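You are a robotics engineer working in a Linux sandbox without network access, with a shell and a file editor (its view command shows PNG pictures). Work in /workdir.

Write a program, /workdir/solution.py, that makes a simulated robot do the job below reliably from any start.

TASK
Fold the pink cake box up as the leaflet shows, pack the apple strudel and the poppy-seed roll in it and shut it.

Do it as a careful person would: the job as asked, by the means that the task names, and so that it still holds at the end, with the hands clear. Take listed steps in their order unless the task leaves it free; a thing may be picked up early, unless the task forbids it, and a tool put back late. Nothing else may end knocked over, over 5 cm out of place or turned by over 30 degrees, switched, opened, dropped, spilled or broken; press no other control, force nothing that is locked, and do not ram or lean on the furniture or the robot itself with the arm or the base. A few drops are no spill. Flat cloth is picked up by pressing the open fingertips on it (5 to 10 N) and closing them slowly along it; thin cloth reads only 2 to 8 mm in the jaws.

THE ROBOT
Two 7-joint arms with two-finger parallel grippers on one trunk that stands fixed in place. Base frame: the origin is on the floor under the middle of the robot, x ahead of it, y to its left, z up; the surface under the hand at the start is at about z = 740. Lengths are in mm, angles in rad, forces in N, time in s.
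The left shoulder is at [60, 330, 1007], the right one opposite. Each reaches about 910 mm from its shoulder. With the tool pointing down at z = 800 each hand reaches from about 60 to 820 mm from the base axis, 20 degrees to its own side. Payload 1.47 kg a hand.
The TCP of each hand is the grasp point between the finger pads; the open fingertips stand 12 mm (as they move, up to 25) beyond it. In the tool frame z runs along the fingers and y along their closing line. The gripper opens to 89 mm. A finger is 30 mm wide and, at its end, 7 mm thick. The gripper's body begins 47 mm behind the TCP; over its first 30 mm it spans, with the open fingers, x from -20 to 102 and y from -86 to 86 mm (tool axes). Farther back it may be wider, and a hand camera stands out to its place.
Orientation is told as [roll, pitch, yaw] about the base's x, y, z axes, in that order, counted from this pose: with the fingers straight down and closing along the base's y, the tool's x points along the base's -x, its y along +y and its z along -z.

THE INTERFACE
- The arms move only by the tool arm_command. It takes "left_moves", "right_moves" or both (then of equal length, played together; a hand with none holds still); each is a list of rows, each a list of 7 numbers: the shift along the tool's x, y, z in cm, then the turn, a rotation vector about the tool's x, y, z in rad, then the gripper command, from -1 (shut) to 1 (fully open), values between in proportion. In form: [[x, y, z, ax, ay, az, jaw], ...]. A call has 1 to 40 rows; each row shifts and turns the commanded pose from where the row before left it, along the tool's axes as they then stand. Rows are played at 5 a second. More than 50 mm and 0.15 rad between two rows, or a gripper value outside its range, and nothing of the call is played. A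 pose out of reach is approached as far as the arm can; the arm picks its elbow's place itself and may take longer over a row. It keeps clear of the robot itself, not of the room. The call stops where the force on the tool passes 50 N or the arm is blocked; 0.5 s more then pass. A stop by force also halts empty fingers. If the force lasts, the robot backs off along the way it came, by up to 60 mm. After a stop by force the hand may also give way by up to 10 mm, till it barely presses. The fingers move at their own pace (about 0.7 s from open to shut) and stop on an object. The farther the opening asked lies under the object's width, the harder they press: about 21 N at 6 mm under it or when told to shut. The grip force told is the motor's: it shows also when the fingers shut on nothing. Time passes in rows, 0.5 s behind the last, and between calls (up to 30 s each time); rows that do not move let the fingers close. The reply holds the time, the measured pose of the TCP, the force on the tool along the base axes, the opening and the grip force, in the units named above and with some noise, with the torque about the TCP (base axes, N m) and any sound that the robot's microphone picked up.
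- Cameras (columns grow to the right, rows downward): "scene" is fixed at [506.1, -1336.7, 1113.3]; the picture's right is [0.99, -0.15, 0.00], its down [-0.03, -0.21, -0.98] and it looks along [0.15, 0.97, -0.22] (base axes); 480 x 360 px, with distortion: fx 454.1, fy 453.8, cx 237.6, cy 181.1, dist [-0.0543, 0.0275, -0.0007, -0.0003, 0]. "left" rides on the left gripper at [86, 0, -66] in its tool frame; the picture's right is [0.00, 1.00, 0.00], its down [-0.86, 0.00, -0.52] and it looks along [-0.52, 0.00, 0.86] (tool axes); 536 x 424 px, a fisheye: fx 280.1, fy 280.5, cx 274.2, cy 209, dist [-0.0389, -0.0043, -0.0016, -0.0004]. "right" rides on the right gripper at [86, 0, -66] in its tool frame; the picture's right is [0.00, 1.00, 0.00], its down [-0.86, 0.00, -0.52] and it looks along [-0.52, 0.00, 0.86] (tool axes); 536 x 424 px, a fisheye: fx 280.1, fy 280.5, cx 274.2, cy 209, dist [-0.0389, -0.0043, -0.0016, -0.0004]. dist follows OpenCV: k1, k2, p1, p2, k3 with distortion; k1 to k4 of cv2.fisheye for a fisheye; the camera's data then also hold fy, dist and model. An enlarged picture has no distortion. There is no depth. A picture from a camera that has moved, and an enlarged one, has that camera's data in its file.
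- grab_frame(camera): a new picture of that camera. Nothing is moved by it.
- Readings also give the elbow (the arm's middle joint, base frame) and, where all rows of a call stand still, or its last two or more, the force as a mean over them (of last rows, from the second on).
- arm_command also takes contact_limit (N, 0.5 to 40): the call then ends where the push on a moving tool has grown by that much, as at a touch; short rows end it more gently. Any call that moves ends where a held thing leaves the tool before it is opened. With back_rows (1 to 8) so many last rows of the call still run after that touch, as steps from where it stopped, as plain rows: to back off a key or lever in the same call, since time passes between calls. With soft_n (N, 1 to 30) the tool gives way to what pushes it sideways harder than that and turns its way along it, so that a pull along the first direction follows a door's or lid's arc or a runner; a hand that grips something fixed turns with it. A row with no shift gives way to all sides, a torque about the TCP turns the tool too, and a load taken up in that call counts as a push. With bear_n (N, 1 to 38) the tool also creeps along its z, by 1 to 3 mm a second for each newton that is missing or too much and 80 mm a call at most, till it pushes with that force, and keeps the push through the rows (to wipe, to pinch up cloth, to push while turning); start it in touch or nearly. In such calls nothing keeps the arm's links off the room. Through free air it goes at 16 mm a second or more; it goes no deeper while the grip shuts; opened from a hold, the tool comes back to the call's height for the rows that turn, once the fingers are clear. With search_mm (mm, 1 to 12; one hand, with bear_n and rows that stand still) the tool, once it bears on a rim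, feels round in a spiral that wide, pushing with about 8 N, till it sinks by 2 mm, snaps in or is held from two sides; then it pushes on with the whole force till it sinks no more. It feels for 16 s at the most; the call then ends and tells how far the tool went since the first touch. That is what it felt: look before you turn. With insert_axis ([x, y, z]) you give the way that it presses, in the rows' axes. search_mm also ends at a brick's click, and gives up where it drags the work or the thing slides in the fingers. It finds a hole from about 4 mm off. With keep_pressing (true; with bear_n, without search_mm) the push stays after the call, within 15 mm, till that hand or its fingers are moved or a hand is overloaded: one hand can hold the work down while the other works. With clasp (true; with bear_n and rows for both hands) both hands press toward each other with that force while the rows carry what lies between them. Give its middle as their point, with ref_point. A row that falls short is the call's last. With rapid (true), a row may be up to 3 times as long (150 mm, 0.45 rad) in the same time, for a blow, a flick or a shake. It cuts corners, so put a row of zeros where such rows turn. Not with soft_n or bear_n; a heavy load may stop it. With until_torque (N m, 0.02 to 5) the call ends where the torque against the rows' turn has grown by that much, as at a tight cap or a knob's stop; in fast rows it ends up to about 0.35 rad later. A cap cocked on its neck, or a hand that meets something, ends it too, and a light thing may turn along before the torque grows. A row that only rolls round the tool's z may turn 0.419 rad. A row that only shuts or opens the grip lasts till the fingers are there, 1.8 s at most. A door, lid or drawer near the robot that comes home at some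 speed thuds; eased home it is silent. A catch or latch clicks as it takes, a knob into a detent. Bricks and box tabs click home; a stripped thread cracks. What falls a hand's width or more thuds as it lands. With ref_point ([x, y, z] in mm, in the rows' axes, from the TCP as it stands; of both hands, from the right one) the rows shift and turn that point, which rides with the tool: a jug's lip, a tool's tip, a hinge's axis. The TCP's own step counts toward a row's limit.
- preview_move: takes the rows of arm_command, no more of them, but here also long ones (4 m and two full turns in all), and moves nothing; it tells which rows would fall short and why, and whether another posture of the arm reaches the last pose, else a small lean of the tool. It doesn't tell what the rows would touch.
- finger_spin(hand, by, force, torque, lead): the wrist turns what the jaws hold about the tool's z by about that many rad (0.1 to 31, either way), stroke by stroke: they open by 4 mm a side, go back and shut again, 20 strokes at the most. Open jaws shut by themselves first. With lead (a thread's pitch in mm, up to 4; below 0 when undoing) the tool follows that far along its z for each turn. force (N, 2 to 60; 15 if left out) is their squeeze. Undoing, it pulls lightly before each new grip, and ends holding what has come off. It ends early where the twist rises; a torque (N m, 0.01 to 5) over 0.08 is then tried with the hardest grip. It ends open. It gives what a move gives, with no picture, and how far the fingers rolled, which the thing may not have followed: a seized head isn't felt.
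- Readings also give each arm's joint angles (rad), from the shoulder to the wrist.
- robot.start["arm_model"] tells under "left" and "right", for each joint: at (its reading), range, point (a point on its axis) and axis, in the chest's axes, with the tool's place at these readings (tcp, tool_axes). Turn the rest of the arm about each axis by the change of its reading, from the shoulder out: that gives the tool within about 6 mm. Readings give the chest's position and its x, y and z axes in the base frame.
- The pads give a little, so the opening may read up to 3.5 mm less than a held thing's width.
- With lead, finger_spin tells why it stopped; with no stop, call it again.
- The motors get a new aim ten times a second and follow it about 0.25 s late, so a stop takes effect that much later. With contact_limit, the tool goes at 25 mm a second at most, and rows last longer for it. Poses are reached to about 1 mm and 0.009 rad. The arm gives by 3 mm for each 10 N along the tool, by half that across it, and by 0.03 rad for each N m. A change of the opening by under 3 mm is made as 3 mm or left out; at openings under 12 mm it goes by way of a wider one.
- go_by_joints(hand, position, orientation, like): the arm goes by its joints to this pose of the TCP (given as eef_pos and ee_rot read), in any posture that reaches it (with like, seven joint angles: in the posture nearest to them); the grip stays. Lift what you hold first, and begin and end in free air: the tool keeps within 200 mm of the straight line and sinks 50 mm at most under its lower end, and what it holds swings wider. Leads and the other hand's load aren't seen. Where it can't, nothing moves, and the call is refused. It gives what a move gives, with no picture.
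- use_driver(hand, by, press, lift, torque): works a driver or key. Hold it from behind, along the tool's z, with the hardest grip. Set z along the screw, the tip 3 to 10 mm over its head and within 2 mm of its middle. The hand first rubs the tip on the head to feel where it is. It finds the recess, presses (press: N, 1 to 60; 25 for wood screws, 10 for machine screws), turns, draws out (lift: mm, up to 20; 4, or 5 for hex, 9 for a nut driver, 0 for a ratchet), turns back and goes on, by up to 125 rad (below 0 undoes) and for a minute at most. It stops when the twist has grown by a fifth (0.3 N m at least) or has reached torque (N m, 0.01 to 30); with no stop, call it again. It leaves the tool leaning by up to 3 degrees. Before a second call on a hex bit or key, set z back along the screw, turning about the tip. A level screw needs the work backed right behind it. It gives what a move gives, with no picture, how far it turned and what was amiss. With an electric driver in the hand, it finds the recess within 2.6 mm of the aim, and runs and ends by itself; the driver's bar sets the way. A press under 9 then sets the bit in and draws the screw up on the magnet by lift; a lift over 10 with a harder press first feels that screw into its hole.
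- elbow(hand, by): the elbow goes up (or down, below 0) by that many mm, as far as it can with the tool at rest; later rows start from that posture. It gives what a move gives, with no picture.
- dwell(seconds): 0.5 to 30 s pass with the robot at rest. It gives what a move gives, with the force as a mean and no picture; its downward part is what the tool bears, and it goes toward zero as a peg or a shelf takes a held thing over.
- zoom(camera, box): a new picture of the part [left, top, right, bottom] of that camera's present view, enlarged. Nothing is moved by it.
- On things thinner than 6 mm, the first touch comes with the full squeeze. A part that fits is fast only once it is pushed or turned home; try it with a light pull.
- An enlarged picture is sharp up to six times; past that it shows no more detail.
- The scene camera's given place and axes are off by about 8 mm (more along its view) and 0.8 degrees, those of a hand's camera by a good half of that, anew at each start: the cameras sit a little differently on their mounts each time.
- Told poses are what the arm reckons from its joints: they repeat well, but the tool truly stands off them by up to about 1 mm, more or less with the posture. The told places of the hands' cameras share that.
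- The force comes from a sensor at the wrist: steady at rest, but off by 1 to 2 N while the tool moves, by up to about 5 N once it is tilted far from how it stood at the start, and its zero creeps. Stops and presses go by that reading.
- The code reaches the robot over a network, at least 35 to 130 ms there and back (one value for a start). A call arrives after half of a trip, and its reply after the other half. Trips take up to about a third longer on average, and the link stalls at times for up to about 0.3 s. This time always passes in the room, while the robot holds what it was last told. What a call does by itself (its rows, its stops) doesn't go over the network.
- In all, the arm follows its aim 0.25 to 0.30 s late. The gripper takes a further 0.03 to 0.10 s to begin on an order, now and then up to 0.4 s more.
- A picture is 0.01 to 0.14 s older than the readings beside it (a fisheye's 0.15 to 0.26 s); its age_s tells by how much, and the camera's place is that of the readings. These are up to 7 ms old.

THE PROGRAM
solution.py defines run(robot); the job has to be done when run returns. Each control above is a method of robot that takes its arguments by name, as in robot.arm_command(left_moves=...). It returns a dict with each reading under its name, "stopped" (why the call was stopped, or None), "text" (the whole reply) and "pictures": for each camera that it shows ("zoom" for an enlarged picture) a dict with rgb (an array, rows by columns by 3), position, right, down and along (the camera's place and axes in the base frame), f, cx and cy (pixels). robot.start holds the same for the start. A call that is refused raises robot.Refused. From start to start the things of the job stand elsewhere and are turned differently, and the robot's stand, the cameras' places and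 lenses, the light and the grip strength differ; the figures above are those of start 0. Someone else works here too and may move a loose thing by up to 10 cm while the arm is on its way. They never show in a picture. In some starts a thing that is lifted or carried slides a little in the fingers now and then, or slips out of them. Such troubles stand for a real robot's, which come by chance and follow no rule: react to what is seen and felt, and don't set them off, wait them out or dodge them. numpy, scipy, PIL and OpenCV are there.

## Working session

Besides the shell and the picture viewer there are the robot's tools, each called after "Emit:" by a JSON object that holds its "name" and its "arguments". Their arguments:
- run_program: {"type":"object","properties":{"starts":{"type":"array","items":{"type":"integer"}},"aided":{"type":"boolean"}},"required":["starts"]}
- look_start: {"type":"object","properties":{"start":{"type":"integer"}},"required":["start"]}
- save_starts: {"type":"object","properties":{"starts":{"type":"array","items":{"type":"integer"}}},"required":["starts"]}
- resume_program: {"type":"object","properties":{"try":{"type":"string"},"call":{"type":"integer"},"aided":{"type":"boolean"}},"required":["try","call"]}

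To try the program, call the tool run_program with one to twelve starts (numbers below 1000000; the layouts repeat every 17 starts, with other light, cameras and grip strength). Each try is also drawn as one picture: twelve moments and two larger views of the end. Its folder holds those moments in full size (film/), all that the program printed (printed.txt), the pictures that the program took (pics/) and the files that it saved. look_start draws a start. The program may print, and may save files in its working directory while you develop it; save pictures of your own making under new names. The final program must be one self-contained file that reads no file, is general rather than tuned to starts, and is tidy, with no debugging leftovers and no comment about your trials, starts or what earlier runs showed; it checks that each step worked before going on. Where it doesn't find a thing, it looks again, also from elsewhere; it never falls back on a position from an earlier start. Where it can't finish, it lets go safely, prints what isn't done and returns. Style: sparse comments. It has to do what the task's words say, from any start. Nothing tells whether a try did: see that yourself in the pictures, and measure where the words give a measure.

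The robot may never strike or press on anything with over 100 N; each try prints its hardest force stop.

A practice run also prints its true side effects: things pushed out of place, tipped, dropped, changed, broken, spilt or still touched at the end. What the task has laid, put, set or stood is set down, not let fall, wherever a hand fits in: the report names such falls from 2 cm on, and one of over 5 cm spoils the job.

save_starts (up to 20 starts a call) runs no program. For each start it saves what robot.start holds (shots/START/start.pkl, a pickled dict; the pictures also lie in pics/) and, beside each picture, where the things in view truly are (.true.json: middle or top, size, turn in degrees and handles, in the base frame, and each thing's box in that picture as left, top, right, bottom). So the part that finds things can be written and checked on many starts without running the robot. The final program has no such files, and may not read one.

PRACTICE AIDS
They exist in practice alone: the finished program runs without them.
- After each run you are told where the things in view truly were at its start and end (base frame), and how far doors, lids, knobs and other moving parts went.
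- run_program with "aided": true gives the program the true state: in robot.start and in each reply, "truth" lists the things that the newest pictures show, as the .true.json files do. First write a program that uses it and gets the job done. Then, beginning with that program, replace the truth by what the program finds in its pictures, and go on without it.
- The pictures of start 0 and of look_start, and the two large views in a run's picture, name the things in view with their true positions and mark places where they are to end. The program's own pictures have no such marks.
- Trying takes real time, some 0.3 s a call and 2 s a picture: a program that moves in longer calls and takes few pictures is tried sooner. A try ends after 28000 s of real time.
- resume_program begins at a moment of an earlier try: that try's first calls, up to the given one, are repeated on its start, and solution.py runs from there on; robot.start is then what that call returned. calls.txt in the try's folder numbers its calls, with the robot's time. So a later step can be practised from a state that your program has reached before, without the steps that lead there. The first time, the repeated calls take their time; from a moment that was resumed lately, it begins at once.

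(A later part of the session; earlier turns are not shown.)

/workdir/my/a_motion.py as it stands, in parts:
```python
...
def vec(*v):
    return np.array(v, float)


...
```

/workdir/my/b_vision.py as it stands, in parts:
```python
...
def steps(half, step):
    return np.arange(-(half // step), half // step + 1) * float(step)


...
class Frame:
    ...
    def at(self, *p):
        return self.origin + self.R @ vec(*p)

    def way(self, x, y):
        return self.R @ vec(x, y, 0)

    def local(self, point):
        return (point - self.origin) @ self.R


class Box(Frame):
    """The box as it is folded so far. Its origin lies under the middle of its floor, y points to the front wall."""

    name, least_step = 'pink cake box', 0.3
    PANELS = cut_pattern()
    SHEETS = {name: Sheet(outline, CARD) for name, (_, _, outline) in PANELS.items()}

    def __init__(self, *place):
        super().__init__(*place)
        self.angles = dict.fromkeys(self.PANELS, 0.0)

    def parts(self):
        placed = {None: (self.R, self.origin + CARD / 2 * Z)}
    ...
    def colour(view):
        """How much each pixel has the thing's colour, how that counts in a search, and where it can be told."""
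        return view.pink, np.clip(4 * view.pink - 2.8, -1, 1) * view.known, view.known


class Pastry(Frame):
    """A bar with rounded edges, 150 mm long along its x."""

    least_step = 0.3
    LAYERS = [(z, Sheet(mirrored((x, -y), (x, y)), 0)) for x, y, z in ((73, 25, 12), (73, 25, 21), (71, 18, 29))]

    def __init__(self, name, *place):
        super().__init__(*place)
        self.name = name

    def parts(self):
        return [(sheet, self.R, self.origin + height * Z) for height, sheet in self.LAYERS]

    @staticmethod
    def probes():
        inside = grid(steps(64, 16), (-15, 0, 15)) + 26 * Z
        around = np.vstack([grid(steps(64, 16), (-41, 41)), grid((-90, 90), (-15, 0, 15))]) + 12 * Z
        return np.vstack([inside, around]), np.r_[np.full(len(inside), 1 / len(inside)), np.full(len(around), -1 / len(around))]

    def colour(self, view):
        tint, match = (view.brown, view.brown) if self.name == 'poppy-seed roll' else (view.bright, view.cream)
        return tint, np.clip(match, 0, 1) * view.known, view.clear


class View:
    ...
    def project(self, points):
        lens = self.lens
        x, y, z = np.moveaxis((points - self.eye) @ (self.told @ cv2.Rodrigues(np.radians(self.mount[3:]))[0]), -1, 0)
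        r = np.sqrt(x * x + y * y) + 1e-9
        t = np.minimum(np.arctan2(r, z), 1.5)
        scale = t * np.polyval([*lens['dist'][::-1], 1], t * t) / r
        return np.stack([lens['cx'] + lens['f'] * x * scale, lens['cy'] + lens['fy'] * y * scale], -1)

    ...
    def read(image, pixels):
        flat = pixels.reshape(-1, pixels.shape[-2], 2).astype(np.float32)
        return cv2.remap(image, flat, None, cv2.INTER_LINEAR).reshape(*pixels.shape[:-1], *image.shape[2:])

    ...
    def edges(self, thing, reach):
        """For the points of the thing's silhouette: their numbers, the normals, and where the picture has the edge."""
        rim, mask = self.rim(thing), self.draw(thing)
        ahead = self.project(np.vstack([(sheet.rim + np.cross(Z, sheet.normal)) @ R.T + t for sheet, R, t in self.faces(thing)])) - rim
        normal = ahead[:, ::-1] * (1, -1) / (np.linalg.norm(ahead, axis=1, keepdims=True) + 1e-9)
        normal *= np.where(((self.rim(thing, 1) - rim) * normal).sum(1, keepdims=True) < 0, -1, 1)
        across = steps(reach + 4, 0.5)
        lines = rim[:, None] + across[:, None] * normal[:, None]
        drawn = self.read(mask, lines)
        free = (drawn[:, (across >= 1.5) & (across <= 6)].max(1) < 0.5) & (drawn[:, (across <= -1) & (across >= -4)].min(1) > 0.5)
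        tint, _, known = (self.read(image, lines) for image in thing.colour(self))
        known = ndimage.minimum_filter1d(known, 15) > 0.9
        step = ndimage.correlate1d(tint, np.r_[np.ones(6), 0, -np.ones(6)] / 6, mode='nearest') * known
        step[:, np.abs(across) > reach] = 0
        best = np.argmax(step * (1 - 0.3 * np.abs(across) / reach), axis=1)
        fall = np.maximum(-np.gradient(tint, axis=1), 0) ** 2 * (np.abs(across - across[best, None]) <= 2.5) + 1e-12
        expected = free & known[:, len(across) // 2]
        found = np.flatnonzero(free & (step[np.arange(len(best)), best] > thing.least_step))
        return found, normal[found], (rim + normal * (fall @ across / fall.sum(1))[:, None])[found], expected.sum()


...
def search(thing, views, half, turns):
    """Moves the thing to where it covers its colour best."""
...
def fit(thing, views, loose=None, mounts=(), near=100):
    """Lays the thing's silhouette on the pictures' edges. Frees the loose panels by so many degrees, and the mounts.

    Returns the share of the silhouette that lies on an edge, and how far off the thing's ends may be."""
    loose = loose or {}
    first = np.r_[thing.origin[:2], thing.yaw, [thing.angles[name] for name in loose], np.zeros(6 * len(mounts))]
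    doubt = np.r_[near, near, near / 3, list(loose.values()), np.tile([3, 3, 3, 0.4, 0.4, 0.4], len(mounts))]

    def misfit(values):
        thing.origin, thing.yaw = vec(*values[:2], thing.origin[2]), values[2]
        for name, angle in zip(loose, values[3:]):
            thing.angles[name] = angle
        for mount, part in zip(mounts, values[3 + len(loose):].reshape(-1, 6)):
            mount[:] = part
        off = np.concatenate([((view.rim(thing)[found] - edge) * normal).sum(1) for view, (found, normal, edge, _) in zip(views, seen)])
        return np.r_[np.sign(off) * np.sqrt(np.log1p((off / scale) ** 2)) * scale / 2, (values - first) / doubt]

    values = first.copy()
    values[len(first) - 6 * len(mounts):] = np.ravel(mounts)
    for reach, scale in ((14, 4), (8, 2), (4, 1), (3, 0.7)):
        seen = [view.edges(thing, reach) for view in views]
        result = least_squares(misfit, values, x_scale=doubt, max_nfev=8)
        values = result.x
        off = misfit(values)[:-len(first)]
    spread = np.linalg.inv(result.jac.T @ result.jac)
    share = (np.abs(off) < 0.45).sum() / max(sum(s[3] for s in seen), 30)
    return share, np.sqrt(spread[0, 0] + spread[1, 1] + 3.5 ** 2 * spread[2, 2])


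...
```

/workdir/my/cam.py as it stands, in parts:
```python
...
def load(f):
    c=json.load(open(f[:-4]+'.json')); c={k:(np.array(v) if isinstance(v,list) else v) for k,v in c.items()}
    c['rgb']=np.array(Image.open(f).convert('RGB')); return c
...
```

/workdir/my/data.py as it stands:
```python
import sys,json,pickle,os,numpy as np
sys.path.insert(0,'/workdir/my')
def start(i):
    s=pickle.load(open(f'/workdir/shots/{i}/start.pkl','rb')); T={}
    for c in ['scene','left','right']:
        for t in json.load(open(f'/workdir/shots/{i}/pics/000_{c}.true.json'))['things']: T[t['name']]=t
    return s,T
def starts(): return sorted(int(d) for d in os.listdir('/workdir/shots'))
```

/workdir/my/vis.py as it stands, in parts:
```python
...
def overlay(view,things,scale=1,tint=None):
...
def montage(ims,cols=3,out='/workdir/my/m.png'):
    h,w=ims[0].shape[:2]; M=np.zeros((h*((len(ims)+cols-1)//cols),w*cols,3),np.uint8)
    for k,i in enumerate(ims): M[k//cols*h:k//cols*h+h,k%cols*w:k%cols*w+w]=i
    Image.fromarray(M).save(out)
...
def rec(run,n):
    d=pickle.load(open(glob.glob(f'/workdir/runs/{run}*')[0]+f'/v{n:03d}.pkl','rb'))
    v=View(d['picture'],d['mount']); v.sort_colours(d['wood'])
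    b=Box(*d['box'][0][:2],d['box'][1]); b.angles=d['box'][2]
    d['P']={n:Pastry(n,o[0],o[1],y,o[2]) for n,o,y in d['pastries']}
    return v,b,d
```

View /workdir/runs/072_start3/film.png

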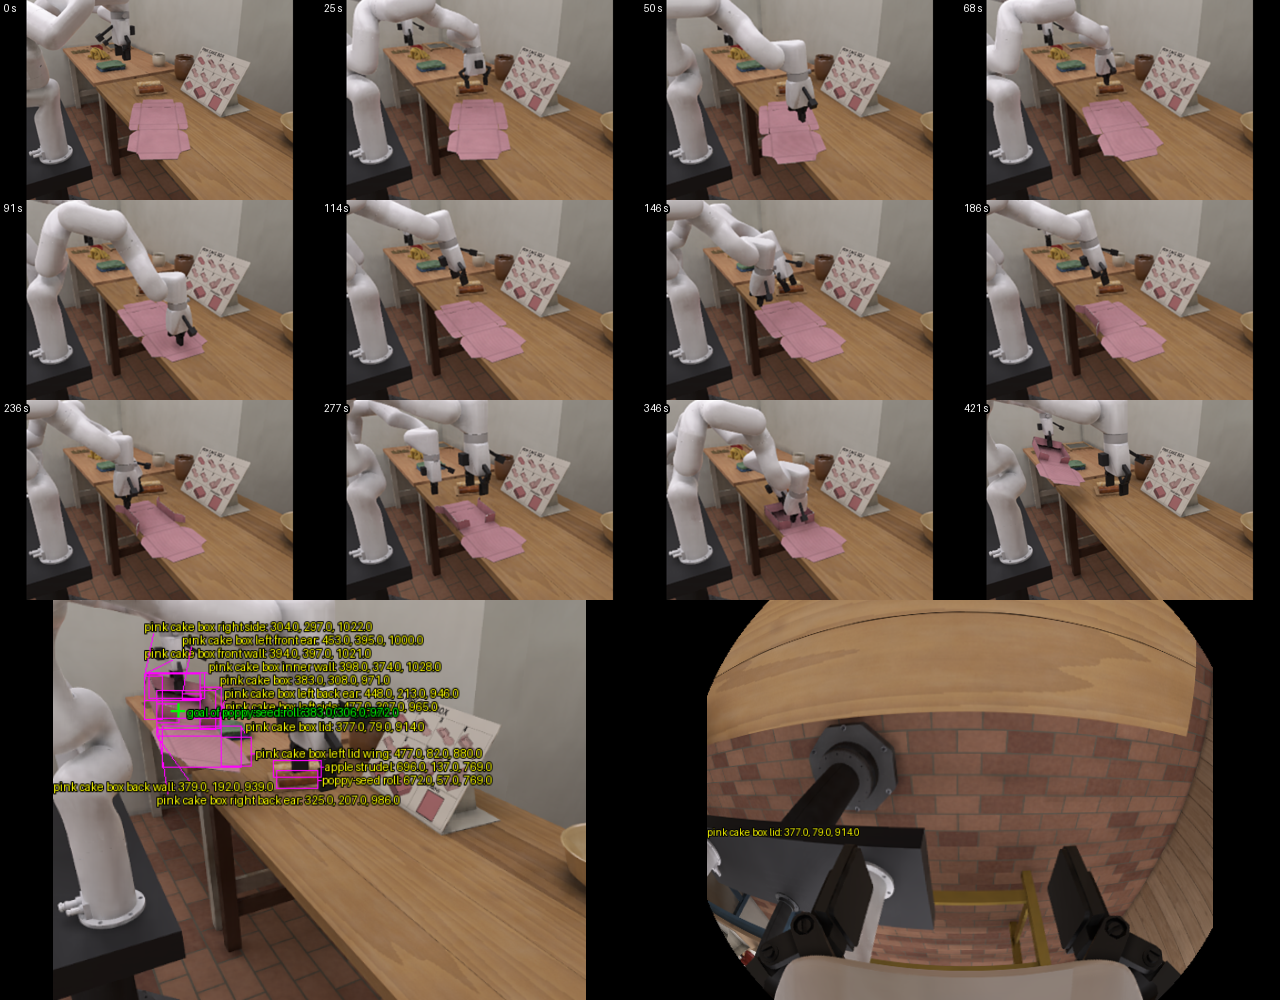

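```bash
cd /workdir; awk '$2>300 && $2<362' runs/072_start3/calls.txt | tr '\n' ';'; echo; ls runs/072_start3/*.state | tail -3; grep -n -A3 "poppy" runs/072_start4/printed.txt | sed -n 1,60p | cut -c1-150
```

```text
161 302.6 s arm_command;162 304.4 s arm_command;163 305.3 s arm_command;164 306.9 s arm_command;165 308.9 s go_by_joints;166 311.1 s go_by_joints;167 312.7 s arm_command;168 313.7 s dwell;169 313.8 s grab_frame;170 316.3 s go_by_joints;171 319.1 s go_by_joints;172 322.8 s go_by_joints;173 324.3 s arm_command;174 325.3 s arm_command;175 328.2 s arm_command;176 329.8 s arm_command;177 330.8 s dwell;178 330.8 s grab_frame;179 333.6 s arm_command;180 336.4 s arm_command;181 338.5 s arm_command;182 342.1 s arm_command;183 343.1 s arm_command;184 344.7 s arm_command;185 346.4 s arm_command;186 348.3 s arm_command;187 349.3 s arm_command;188 351.5 s arm_command;189 352.9 s arm_command;190 354.2 s arm_command;191 355.1 s arm_command;192 357.0 s arm_command;193 358.6 s arm_command;194 361.2 s go_by_joints;
runs/072_start3/t00228.3.state
runs/072_start3/t00271.2.state
runs/072_start3/t00313.7.state
2:    v2 poppy share=0.91 doubt=2.7 err=[-6.1 -5.2  0. ] 0
3-    v5 pink  share=0.95 doubt=1.4 err=[-1.1  1.2 -0.5] mount=[-0.5  5.4  6.  -0.2 -0.4 -0. ]
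4-40 dragged p=[ 173.3 -239.1   25.9] e=[ 0.8 -0.2  1.1] F=[-2.8 -0.   5.7] w=0.0  |612 -206 -29
5-    v6 pink  share=0.98 doubt=0.7 err=[-0.1  0.7 -1.1]
--
91:    v39 poppy share=0.80 doubt=1.7 err=[  4.8 -10.5   0. ] 0
92:    v39 poppy share=0.47 doubt=1.9 err=[  3.7  -7.  -14. ] -0
93:    v40 poppy share=0.74 doubt=2.6 err=[ 4.7 -9.3  0. ] -0
94-   grip 46.7 2.8 [0.8 0.2 2.2]
95:    v41 poppy share=0.17 doubt=5.8 err=[8.3 1.1 1. ] 0
96-   grip 46.7 1.8 [ 0.1  0.3 -1.4]
97-  STOP stopped in row 11 (left hand): the force on the tool changed by as much as was asked; the commanded pose now lies on the row's line, as far 
98-692 down p=[-42.6 260.1  42.3] e=[-0.1  0.1 -0.8] F=[ 0.1  0.5 -1.5] w=46.7 lid=30 Lbear=87 bwall=31 Rbear=86 |542 -129 0
99:Once more: the poppy-seed roll has moved
100-    v42 pink  share=1.00 doubt=1.2 err=[-1.4  2.4 -0.6] inner wall=90/86 near back ear=81/86 far back ear=81/87
101:    v43 poppy share=0.80 doubt=1.7 err=[ 4.4 -9.6  0. ] -0
102:    v43 poppy share=0.52 doubt=1.8 err=[  2.6  -5.6 -14. ] -1
103:    v44 poppy share=0.75 doubt=2.6 err=[ 4.  -8.4  0. ] -1
104-   grip 46.7 2.8 [0.9 0.5 2.7]
105:    v45 poppy share=0.17 doubt=5.8 err=[9.2 1.1 1. ] 0
106-   grip 46.4 1.8 [ 0.2  0.5 -1.5]
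107-  STOP stopped in row 11 (left hand): the force on the tool changed by as much as was asked; the commanded pose now lies on the row's line, as far
108-744 down p=[-43.4 259.9  41.6] e=[-0.3  0.1 -1.3] F=[ 0.2  0.2 -1.3] w=46.4  |542 -129 0
109:Once more: the poppy-seed roll has moved
110-    v46 pink  share=1.00 doubt=1.1 err=[-1.5  2.6 -0.6] inner wall=90/86 near back ear=81/86 far back ear=81/87
111:    v47 poppy share=0.80 doubt=1.6 err=[ 4.5 -9.6  0. ] -1
112:    v47 poppy share=0.51 doubt=1.8 err=[  2.8  -5.8 -14. ] -1
113:    v48 poppy share=0.74 doubt=2.6 err=[ 4.  -8.7  0. ] -1
114-   grip 46.7 2.5 [0.6 0.6 2.5]
115:    v49 poppy share=0.17 doubt=5.7 err=[8.1 1.6 1. ] 0
116-   grip 46.7 1.9 [ 0.   0.4 -1.2]
117-  STOP stopped in row 11 (left hand): the force on the tool changed by as much as was asked; the commanded pose now lies on the row's line, as far
118-797 down p=[-44.1 259.   42.9] e=[ 0.3 -0.1 -0.4] F=[-0.   0.5 -1.1] w=46.7  |542 -129 0
119:Once more: the poppy-seed roll has moved
120-    v50 pink  share=1.00 doubt=1.2 err=[-1.5  2.5 -0.6] inner wall=90/86 near back ear=81/86 far back ear=81/87
121:    v51 poppy share=0.78 doubt=1.6 err=[ 2.4 -6.3  0. ] -0
122:    v51 poppy share=0.52 doubt=1.7 err=[  3.   -5.8 -14. ] -1
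123:    v52 poppy share=0.88 doubt=1.2 err=[-1.3  0.2  0. ] -1
124-   grip 46.4 2.4 [0.4 0.5 2.3]
125:    v53 poppy share=0.49 doubt=2.7 err=[-5.6  1.7  1. ] -1
126-    v53 pink  share=0.84 doubt=1.2 err=[-2.1 -2.1 -0.8]
127-  STOP stopped in row 11 (left hand): the force on the tool changed by as much as was asked; the commanded pose now lies on the row's line, as far
128-842 down p=[  1.2 -42.1  32.5] e=[ 0.1 -0.3  0.5] F=[-0.   0.3 -1.2] w=46.4  |542 -129 0
--
130:    v55 poppy share=0.89 doubt=1.3 err=[-0.2 -0.9  0. ] -1
131-    v56 pink  share=0.98 doubt=1.2 err=[-1.3  2.9 -0.7] inner wall=90/86 near back ear=81/86 far back ear=81/87
132-    v57 apple share=0.88 doubt=1.3 err=[-3.2  1.4  0. ] 0
133-    v57 apple share=0.58 doubt=1.8 err=[ -4.9   5.  -14. ] 1
```

```bash
cd /workdir; cat my/vis.py
```

```text
import sys,time
sys.path.insert(0,'/workdir/my')
exec(open('/workdir/my/a_motion.py').read()+open('/workdir/my/b_vision.py').read())
from data import *
from PIL import Image
np.set_printoptions(precision=1, suppress=True, linewidth=200)
def overlay(view,things,scale=1,tint=None):
    im=view.lens['rgb'].copy()
    if tint is not None: im=np.repeat((np.clip(tint,0,1)*255).astype(np.uint8)[...,None],3,2); im[view.known<0.5]=(0,0,120)
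    im=cv2.resize(im,None,fx=scale,fy=scale,interpolation=cv2.INTER_CUBIC)
    for th in things:
        for sheet,R,t in view.faces(th):
            cv2.polylines(im,[np.round(((view.project(sheet.loop@R.T+t)+0.5)*scale-0.5)*16).astype(np.int32)],True,(0,255,255),1,cv2.LINE_AA,4)
        f,n,e,_=view.edges(th,4)
        for p in e: cv2.circle(im,tuple(np.round((p+0.5)*scale-0.5).astype(int)),1,(0,255,0),-1)
    return im
def montage(ims,cols=3,out='/workdir/my/m.png'):
    h,w=ims[0].shape[:2]; M=np.zeros((h*((len(ims)+cols-1)//cols),w*cols,3),np.uint8)
    for k,i in enumerate(ims): M[k//cols*h:k//cols*h+h,k%cols*w:k%cols*w+w]=i
    Image.fromarray(M).save(out)
wrap=lambda a,p=360:(a+p/2)%p-p/2
import pickle,glob
NAMES = {n: n.replace('near', 'right').replace('far', 'left').replace('wing', 'lid wing').replace('flap', 'lid flap') for n in Box.PANELS}
def true_box(T):
    b = T['pink cake box']; box = Box(*b['centre'][:2], (b['yaw'] + 360) % 360 - 180)
    for n, m in NAMES.items():
        if m in T and 'now' in T[m]: box.angles[n] = T[m]['now'] if abs(T[m]['now']) > 0.3 else 0.0
    return box
def rec(run,n):
    d=pickle.load(open(glob.glob(f'/workdir/runs/{run}*')[0]+f'/v{n:03d}.pkl','rb'))
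    v=View(d['picture'],d['mount']); v.sort_colours(d['wood'])
    b=Box(*d['box'][0][:2],d['box'][1]); b.angles=d['box'][2]
    d['P']={n:Pastry(n,o[0],o[1],y,o[2]) for n,o,y in d['pastries']}
    return v,b,d
```

```bash
cd /workdir; cat > my/t7.py <<'EOF'
from vis import *
ims=[]
for n in (40,41,53):
    v,b,d=rec('072_start4',n)
    t=d['truth']['poppy-seed roll']; p=Pastry('poppy-seed roll',t['centre'][0],t['centre'][1],t['yaw']+90,t['centre'][2]-15)
    ims+= [v.lens['rgb'], overlay(v,[p],tint=p.colour(v)[0])]
montage(ims,2)
EOF
cd my; python3 t7.py
```

```text
(no output)
```

View /workdir/my/m.png

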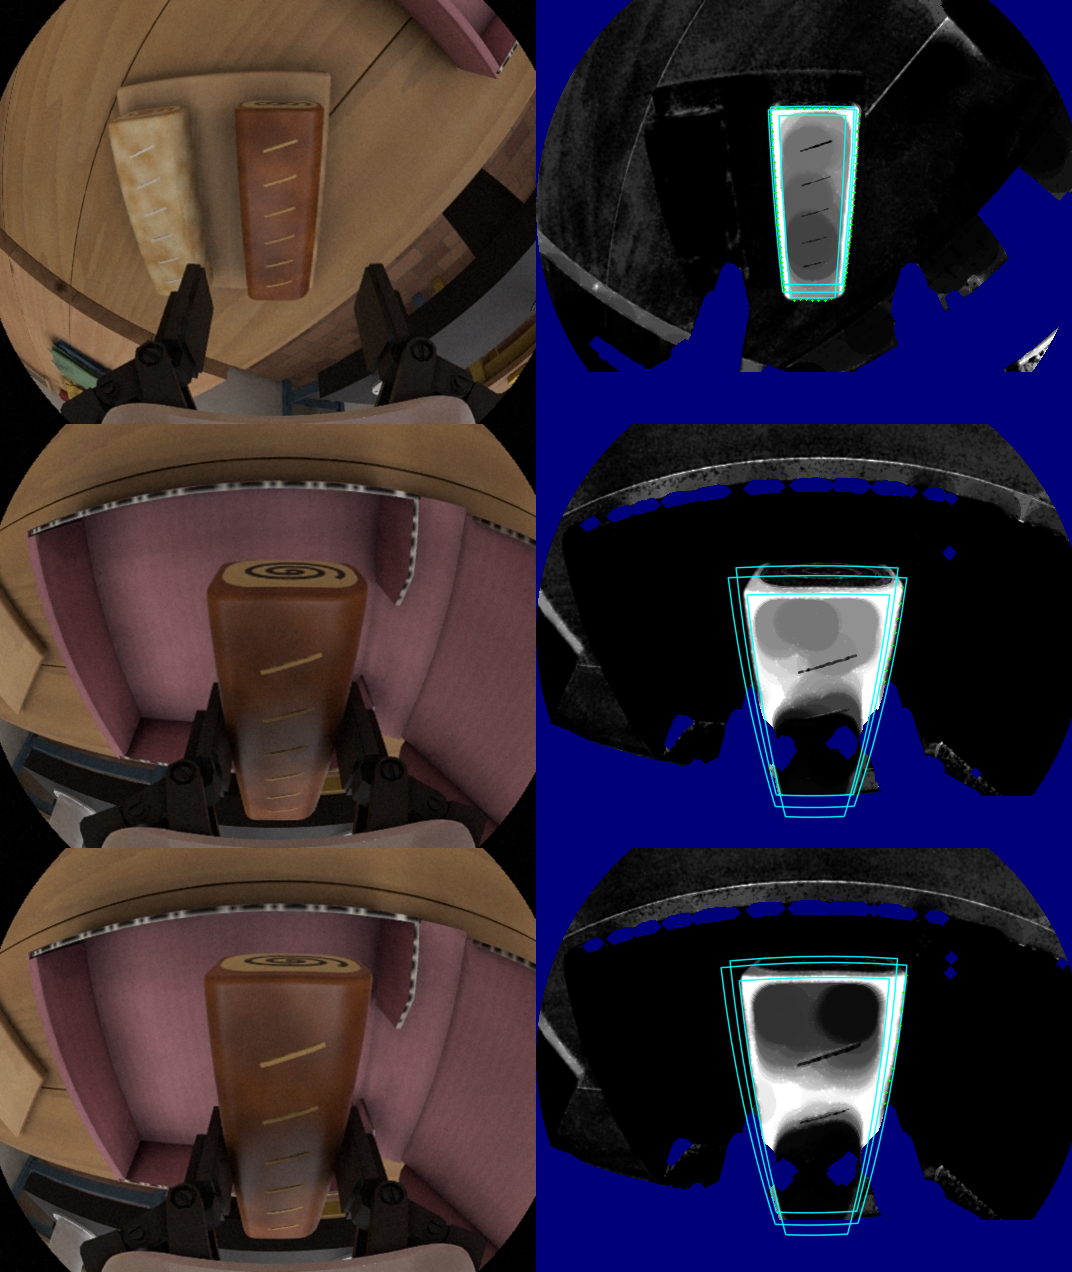

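```bash
cd /workdir; python3 - <<'EOF'
s=open('my/b_vision.py').read()
s=s.replace("for reach, scale in ((14, 4), (8, 2), (4, 1), (3, 0.7)):","for reach, scale in thing.passes:")
s=s.replace("    name, least_step = 'pink cake box', 0.3\n","    name, passes = 'pink cake box', ((14, 4), (8, 2), (4, 1), (3, 0.7))\n")
s=s.replace("    least_step = 0.3\n    LAYERS","    passes = ((28, 10), *Box.passes)\n    LAYERS")
s=s.replace("> thing.least_step)","> 0.3)")
open('my/b_vision.py','w').write(s)
EOF
cat > my/t8.py <<'EOF'
from vis import *
import os
for run in ['065_start14','070_start4','070_start6','071_start6','072_start4','072_start1','072_start5']:
    N=len(glob.glob(f'/workdir/runs/{run}/v*.pkl')); prev=None; k=0
    for n in range(1,N+1):
        d=pickle.load(open(f'/workdir/runs/{run}/v{n:03d}.pkl','rb'))
        if 'pack' not in d['who'] or d['hand']!='left': continue
        v,b,d=rec(run,n)
        cand=[p for p in d['P'].values()]
        # the pastry that is looked at: nearest to the line of sight
        p=min(cand,key=lambda p:np.linalg.norm(v.project((p.origin+15*Z)[None,None])[0,0]-(274,230)))
        t=d['truth'].get(p.name)
        if t is None: continue
        err=lambda:(np.array(t['centre'])-p.origin-15*Z)@p.R
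        if p.origin[2]>790:
            xs=steps(30,1); h=27 if p.local(v.eye)[0]<75 else 3
            pink=v.read(v.pink,v.project(np.array([[p.at(75+x,y,h) for x in xs] for y in (-8,0,8)]))).mean(0)
            print(run,n,p.name[:5],'HAND true',err(),'meas',xs[np.argmin(np.cumsum(pink-0.7))],h,np.round(pink[::10],1)); continue
        o=p.origin,p.yaw; out=[]
        for passes in (Box.passes,((28,10),*Box.passes)):
            p.passes=passes; p.origin,p.yaw=o
            if 'find' in d['who']:
                search(p,[v],(115,115),steps(89,12)); p.origin=vec(*p.origin[:2],t['centre'][2]-15); e0=err(); r=fit(p,[v])
            else:
                p.origin=p.origin+p.way(9,2); e0=err(); r=fit(p,[v],near=5)
            out.append(f"{err()[:2]} {r[0]:.2f}")
        print(run,n,p.name[:5],d['who'][-10:],e0[:2],*out)
EOF
cd my; python3 t8.py
```

```text
065_start14 34 apple _pack_find [-7.3 -2.2] [ 2.9 -0.7] 0.71 [ 2.9 -0.7] 0.69
065_start14 35 apple _pack_pack [-11.9  -1.3] [-18.1   1.8] 0.64 [-18.1   1.8] 0.65
065_start14 36 apple HAND true [ 0.2  0.4 -1. ] meas 30.0 3 [0.  0.  0.  0.1 1.  0.  0. ]
065_start14 38 apple _pack_find [-8.5  4.4] [2.6 0.6] 0.80 [2.6 0.6] 0.80
065_start14 40 poppy _pack_find [ 2.5 -3.5] [2.1 0.2] 0.84 [2.2 0.2] 0.83
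065_start14 41 poppy _pack_pack [-11.1  -2.2] [ 0.8 -0.1] 0.89 [ 0.8 -0.1] 0.89
065_start14 42 poppy HAND true [0.6 0.2 0. ] meas 30.0 3 [0.  0.1 0.3 0.3 1.  0.  0. ]
065_start14 44 poppy _pack_find [-7.5 -3.4] [-2.6  0.2] 0.88 [-2.6  0.2] 0.88
070_start4 46 poppy _pack_find [-5.8  8.7] [-6.6  2.1] 0.79 [-6.4  2.1] 0.78
070_start4 47 poppy _pack_pack [-15.6   0.1] [0.9 1.8] 0.87 [0.9 1.8] 0.87
070_start4 48 poppy HAND true [ 1.8  1.1 -1. ] meas 30.0 3 [0.3 0.2 0.  1.  1.  0.  0. ]
070_start4 50 poppy _pack_find [-1.   5.3] [0.3 1.3] 0.89 [0.3 1.3] 0.89
070_start4 52 apple _pack_find [-8.  -1.2] [2.8 3.2] 0.88 [-3.7  3.2] 0.88
070_start4 53 apple _pack_pack [-6.2  1.2] [1.2 2.6] 0.78 [1.1 2.6] 0.77
070_start4 54 apple HAND true [ 1.5  1.2 -2. ] meas 30.0 3 [0.  0.  0.  0.9 1.  0.  0. ]
070_start4 56 apple _pack_find [-5.2  1.2] [6.1 1.5] 0.83 [6.1 1.5] 0.81
070_start6 35 poppy _pack_find [ 3.7 -6.5] [ 1.9 -0.6] 0.80 [ 1.9 -0.5] 0.80
070_start6 36 poppy _pack_pack [-10.9  -1.4] [ 0.7 -0.2] 0.88 [ 0.7 -0.2] 0.88
070_start6 37 poppy HAND true [ 0.9 -0.6 -1. ] meas 30.0 3 [0.1 0.3 0.2 0.5 1.  0.  0. ]
070_start6 39 poppy _pack_find [-3.6  4. ] [-1.9 -1.7] 0.87 [-1.9 -1.7] 0.87
070_start6 41 apple _pack_find [4.3 4.1] [-4.4 -0.9] 0.87 [-4.4 -0.9] 0.87
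070_start6 42 apple _pack_pack [-4.6 -1.1] [0.2 0.6] 0.66 [-17.    0.7] 0.60
070_start6 44 apple _pack_find [-5.8 -2.9] [4.4 1.1] 0.83 [-2.4  1.1] 0.85
070_start6 45 apple _pack_pack [-4.6 -0.9] [0.2 0.5] 0.66 [0.2 0.5] 0.67
070_start6 47 apple _pack_find [ 8.8 -3.9] [4.  0.5] 0.84 [-2.4  0.5] 0.86
070_start6 48 apple _pack_pack [-5.  -1.5] [0.1 0. ] 0.67 [ 0.1 -0. ] 0.67
070_start6 50 apple _pack_find [-3.7 -4.4] [3.9 0.8] 0.86 [3.9 0.8] 0.85
070_start6 51 apple _pack_pack [-5.1 -1.2] [-0.5  0.3] 0.66 [-0.5  0.2] 0.65
071_start6 2 poppy _pack_find [-5.8  6.4] [-2.1 -1.6] 0.85 [-2.1 -1.7] 0.84
071_start6 4 apple _pack_find [4.3 4.1] [-4.7 -1. ] 0.87 [-4.7 -1. ] 0.87
071_start6 5 apple _pack_pack [-4.3 -1. ] [0.2 0.6] 0.67 [0.2 0.6] 0.67
071_start6 7 apple _pack_find [7.  2.7] [-2.9  0.3] 0.86 [-2.9  0.4] 0.86
071_start6 8 apple _pack_pack [-11.9  -1.7] [-19.5  -0.5] 0.70 [-19.5  -0.5] 0.71
071_start6 9 apple HAND true [-1.8 -0.1 -2. ] meas 30.0 3 [0.  0.  0.  1.1 1.  0.  0. ]
071_start6 11 apple _pack_find [-5.3 -4.2] [-2.5 -1.2] 0.83 [ 4.2 -1.5] 0.83
072_start4 39 poppy _pack_find [-5.2  8.6] [-11.4   2.1] 0.80 [-11.5   2.1] 0.79
072_start4 40 poppy _pack_pack [-20.4   0.1] [-20.4   1.5] 0.60 [0.9 1.5] 0.91
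072_start4 41 poppy HAND true [-8.3  1.7 -1. ] meas 30.0 3 [0.1 0.  1.  1.  1.  0.  0. ]
072_start4 43 poppy _pack_find [-4.9  7.5] [-10.3   1.8] 0.80 [-10.3   1.8] 0.79
072_start4 44 poppy _pack_pack [-19.3  -0.2] [-19.3   1.5] 0.63 [1.8 1.4] 0.96
072_start4 45 poppy HAND true [-9.2  1.5 -1. ] meas 30.0 3 [0.1 0.  1.  1.1 1.  0.  0. ]
072_start4 47 poppy _pack_find [-5.5  7. ] [-10.5   1.7] 0.80 [-10.5   1.6] 0.79
072_start4 48 poppy _pack_pack [-19.5  -0.3] [-19.5   1.6] 0.60 [1.3 1.6] 0.88
072_start4 49 poppy HAND true [-8.1  1.4 -1. ] meas 30.0 3 [0.1 0.  1.  1.1 1.1 0.  0. ]
072_start4 51 poppy _pack_find [-6.  -1.6] [-6.6  1.5] 0.78 [-10.5   1.5] 0.79
072_start4 52 poppy _pack_pack [-15.6  -0.5] [1.2 1. ] 0.91 [1.2 1. ] 0.93
072_start4 53 poppy HAND true [ 1.9  1.5 -1. ] meas 30.0 3 [0.3 0.3 0.  0.9 1.  0.  0. ]
072_start4 55 poppy _pack_find [-5.  5.] [0.2 0.9] 0.89 [0.2 0.9] 0.89
072_start4 57 apple _pack_find [-8.  -2.6] [2.9 1.8] 0.88 [-3.5  1.8] 0.88
072_start4 58 apple _pack_pack [-6.1 -0.2] [1.1 1.3] 0.80 [1.1 1.3] 0.81
072_start4 59 apple HAND true [ 2.9  1.2 -1. ] meas 30.0 3 [0.  0.  0.  0.1 1.  0.  0. ]
072_start4 61 apple _pack_find [-5.1  0.7] [6.3 1.1] 0.79 [6.3 1.1] 0.79
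072_start1 35 poppy _pack_find [-2.2 -0.8] [-2.1 -0.8] 0.83 [-2.1 -0.8] 0.84
072_start1 36 poppy _pack_pack [-11.1  -2.8] [ 0.7 -0.1] 0.88 [ 0.6 -0.1] 0.89
072_start1 37 poppy HAND true [ 0.1  1.1 -1. ] meas 30.0 3 [0.  0.1 0.3 1.  1.  0.1 0. ]
072_start1 39 poppy _pack_find [-3.2  8.6] [-0.3  1.1] 0.84 [-0.3  1.1] 0.85
072_start1 41 apple _pack_find [10.   2.4] [14.5  0.1] 0.74 [-1.5  0.1] 0.81
072_start1 42 apple _pack_pack [ 5.5 -1.9] [0.9 1.3] 0.73 [0.9 1.3] 0.73
072_start1 43 apple HAND true [ 0.6  0.6 -1. ] meas 30.0 3 [0.  0.  0.  0.9 1.  0.1 0. ]
072_start1 45 apple _pack_find [-6.1  5. ] [5.3 1. ] 0.85 [5.3 0.9] 0.84
072_start5 38 apple _pack_find [-7.9 -2.7] [ 2.9 -0.7] 0.65 [ 2.9 -0.7] 0.64
072_start5 39 apple _pack_pack [-2.1 -1.9] [-1.5 -2.1] 0.49 [-1.5 -0.3] 0.49
072_start5 40 apple HAND true [1.3 0.4 3. ] meas 30.0 3 [0.  0.  0.  0.  0.9 0.  0. ]
072_start5 42 apple _pack_find [-7.2 -3.8] [2.1 0.1] 0.85 [2.1 0.2] 0.83
072_start5 44 poppy _pack_find [-0.5 -5.7] [-3.1  1.2] 0.83 [-3.2  1.2] 0.83
072_start5 45 poppy _pack_pack [-12.1  -0.8] [-1.   1.2] 0.67 [-1.   1.2] 0.67
072_start5 46 poppy HAND true [-0.9  0.2  0. ] meas 30.0 3 [0.2 0.3 0.3 0.8 0.9 0.  0. ]
072_start5 48 poppy _pack_find [ 6.9 -1.2] [3.3 0.6] 0.86 [3.3 0.6] 0.86
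```

```bash
cd /workdir; cat > my/t7.py <<'EOF'
from vis import *
ims=[]
for run,n,name in (('072_start4',39,'poppy-seed roll'),('072_start4',61,'apple strudel'),('065_start14',35,'apple strudel'),('070_start6',41,'apple strudel'),('072_start5',39,'apple strudel'),('072_start1',41,'apple strudel')):
    v,b,d=rec(run,n)
    t=d['truth'][name]; p=Pastry(name,t['centre'][0],t['centre'][1],t['yaw']+90,t['centre'][2]-15)
    c=v.project((p.origin+15*Z)[None,None])[0,0]; k=2 if 'find' in d['who'] else 1
    def crop(im,k):
        h,w=(130,130) if k==2 else (260,260)
        return cv2.resize(cv2.getRectSubPix(im,(int(w*1.5),int(h*1.5)),(float(c[0]),float(c[1]))),(390,390),interpolation=cv2.INTER_CUBIC)
    ims+= [crop(v.lens['rgb'],k), crop(overlay(v,[p],tint=p.colour(v)[0]),k)]
montage(ims,4)
EOF
cd my; python3 t7.py
```

```text
(no output)
```

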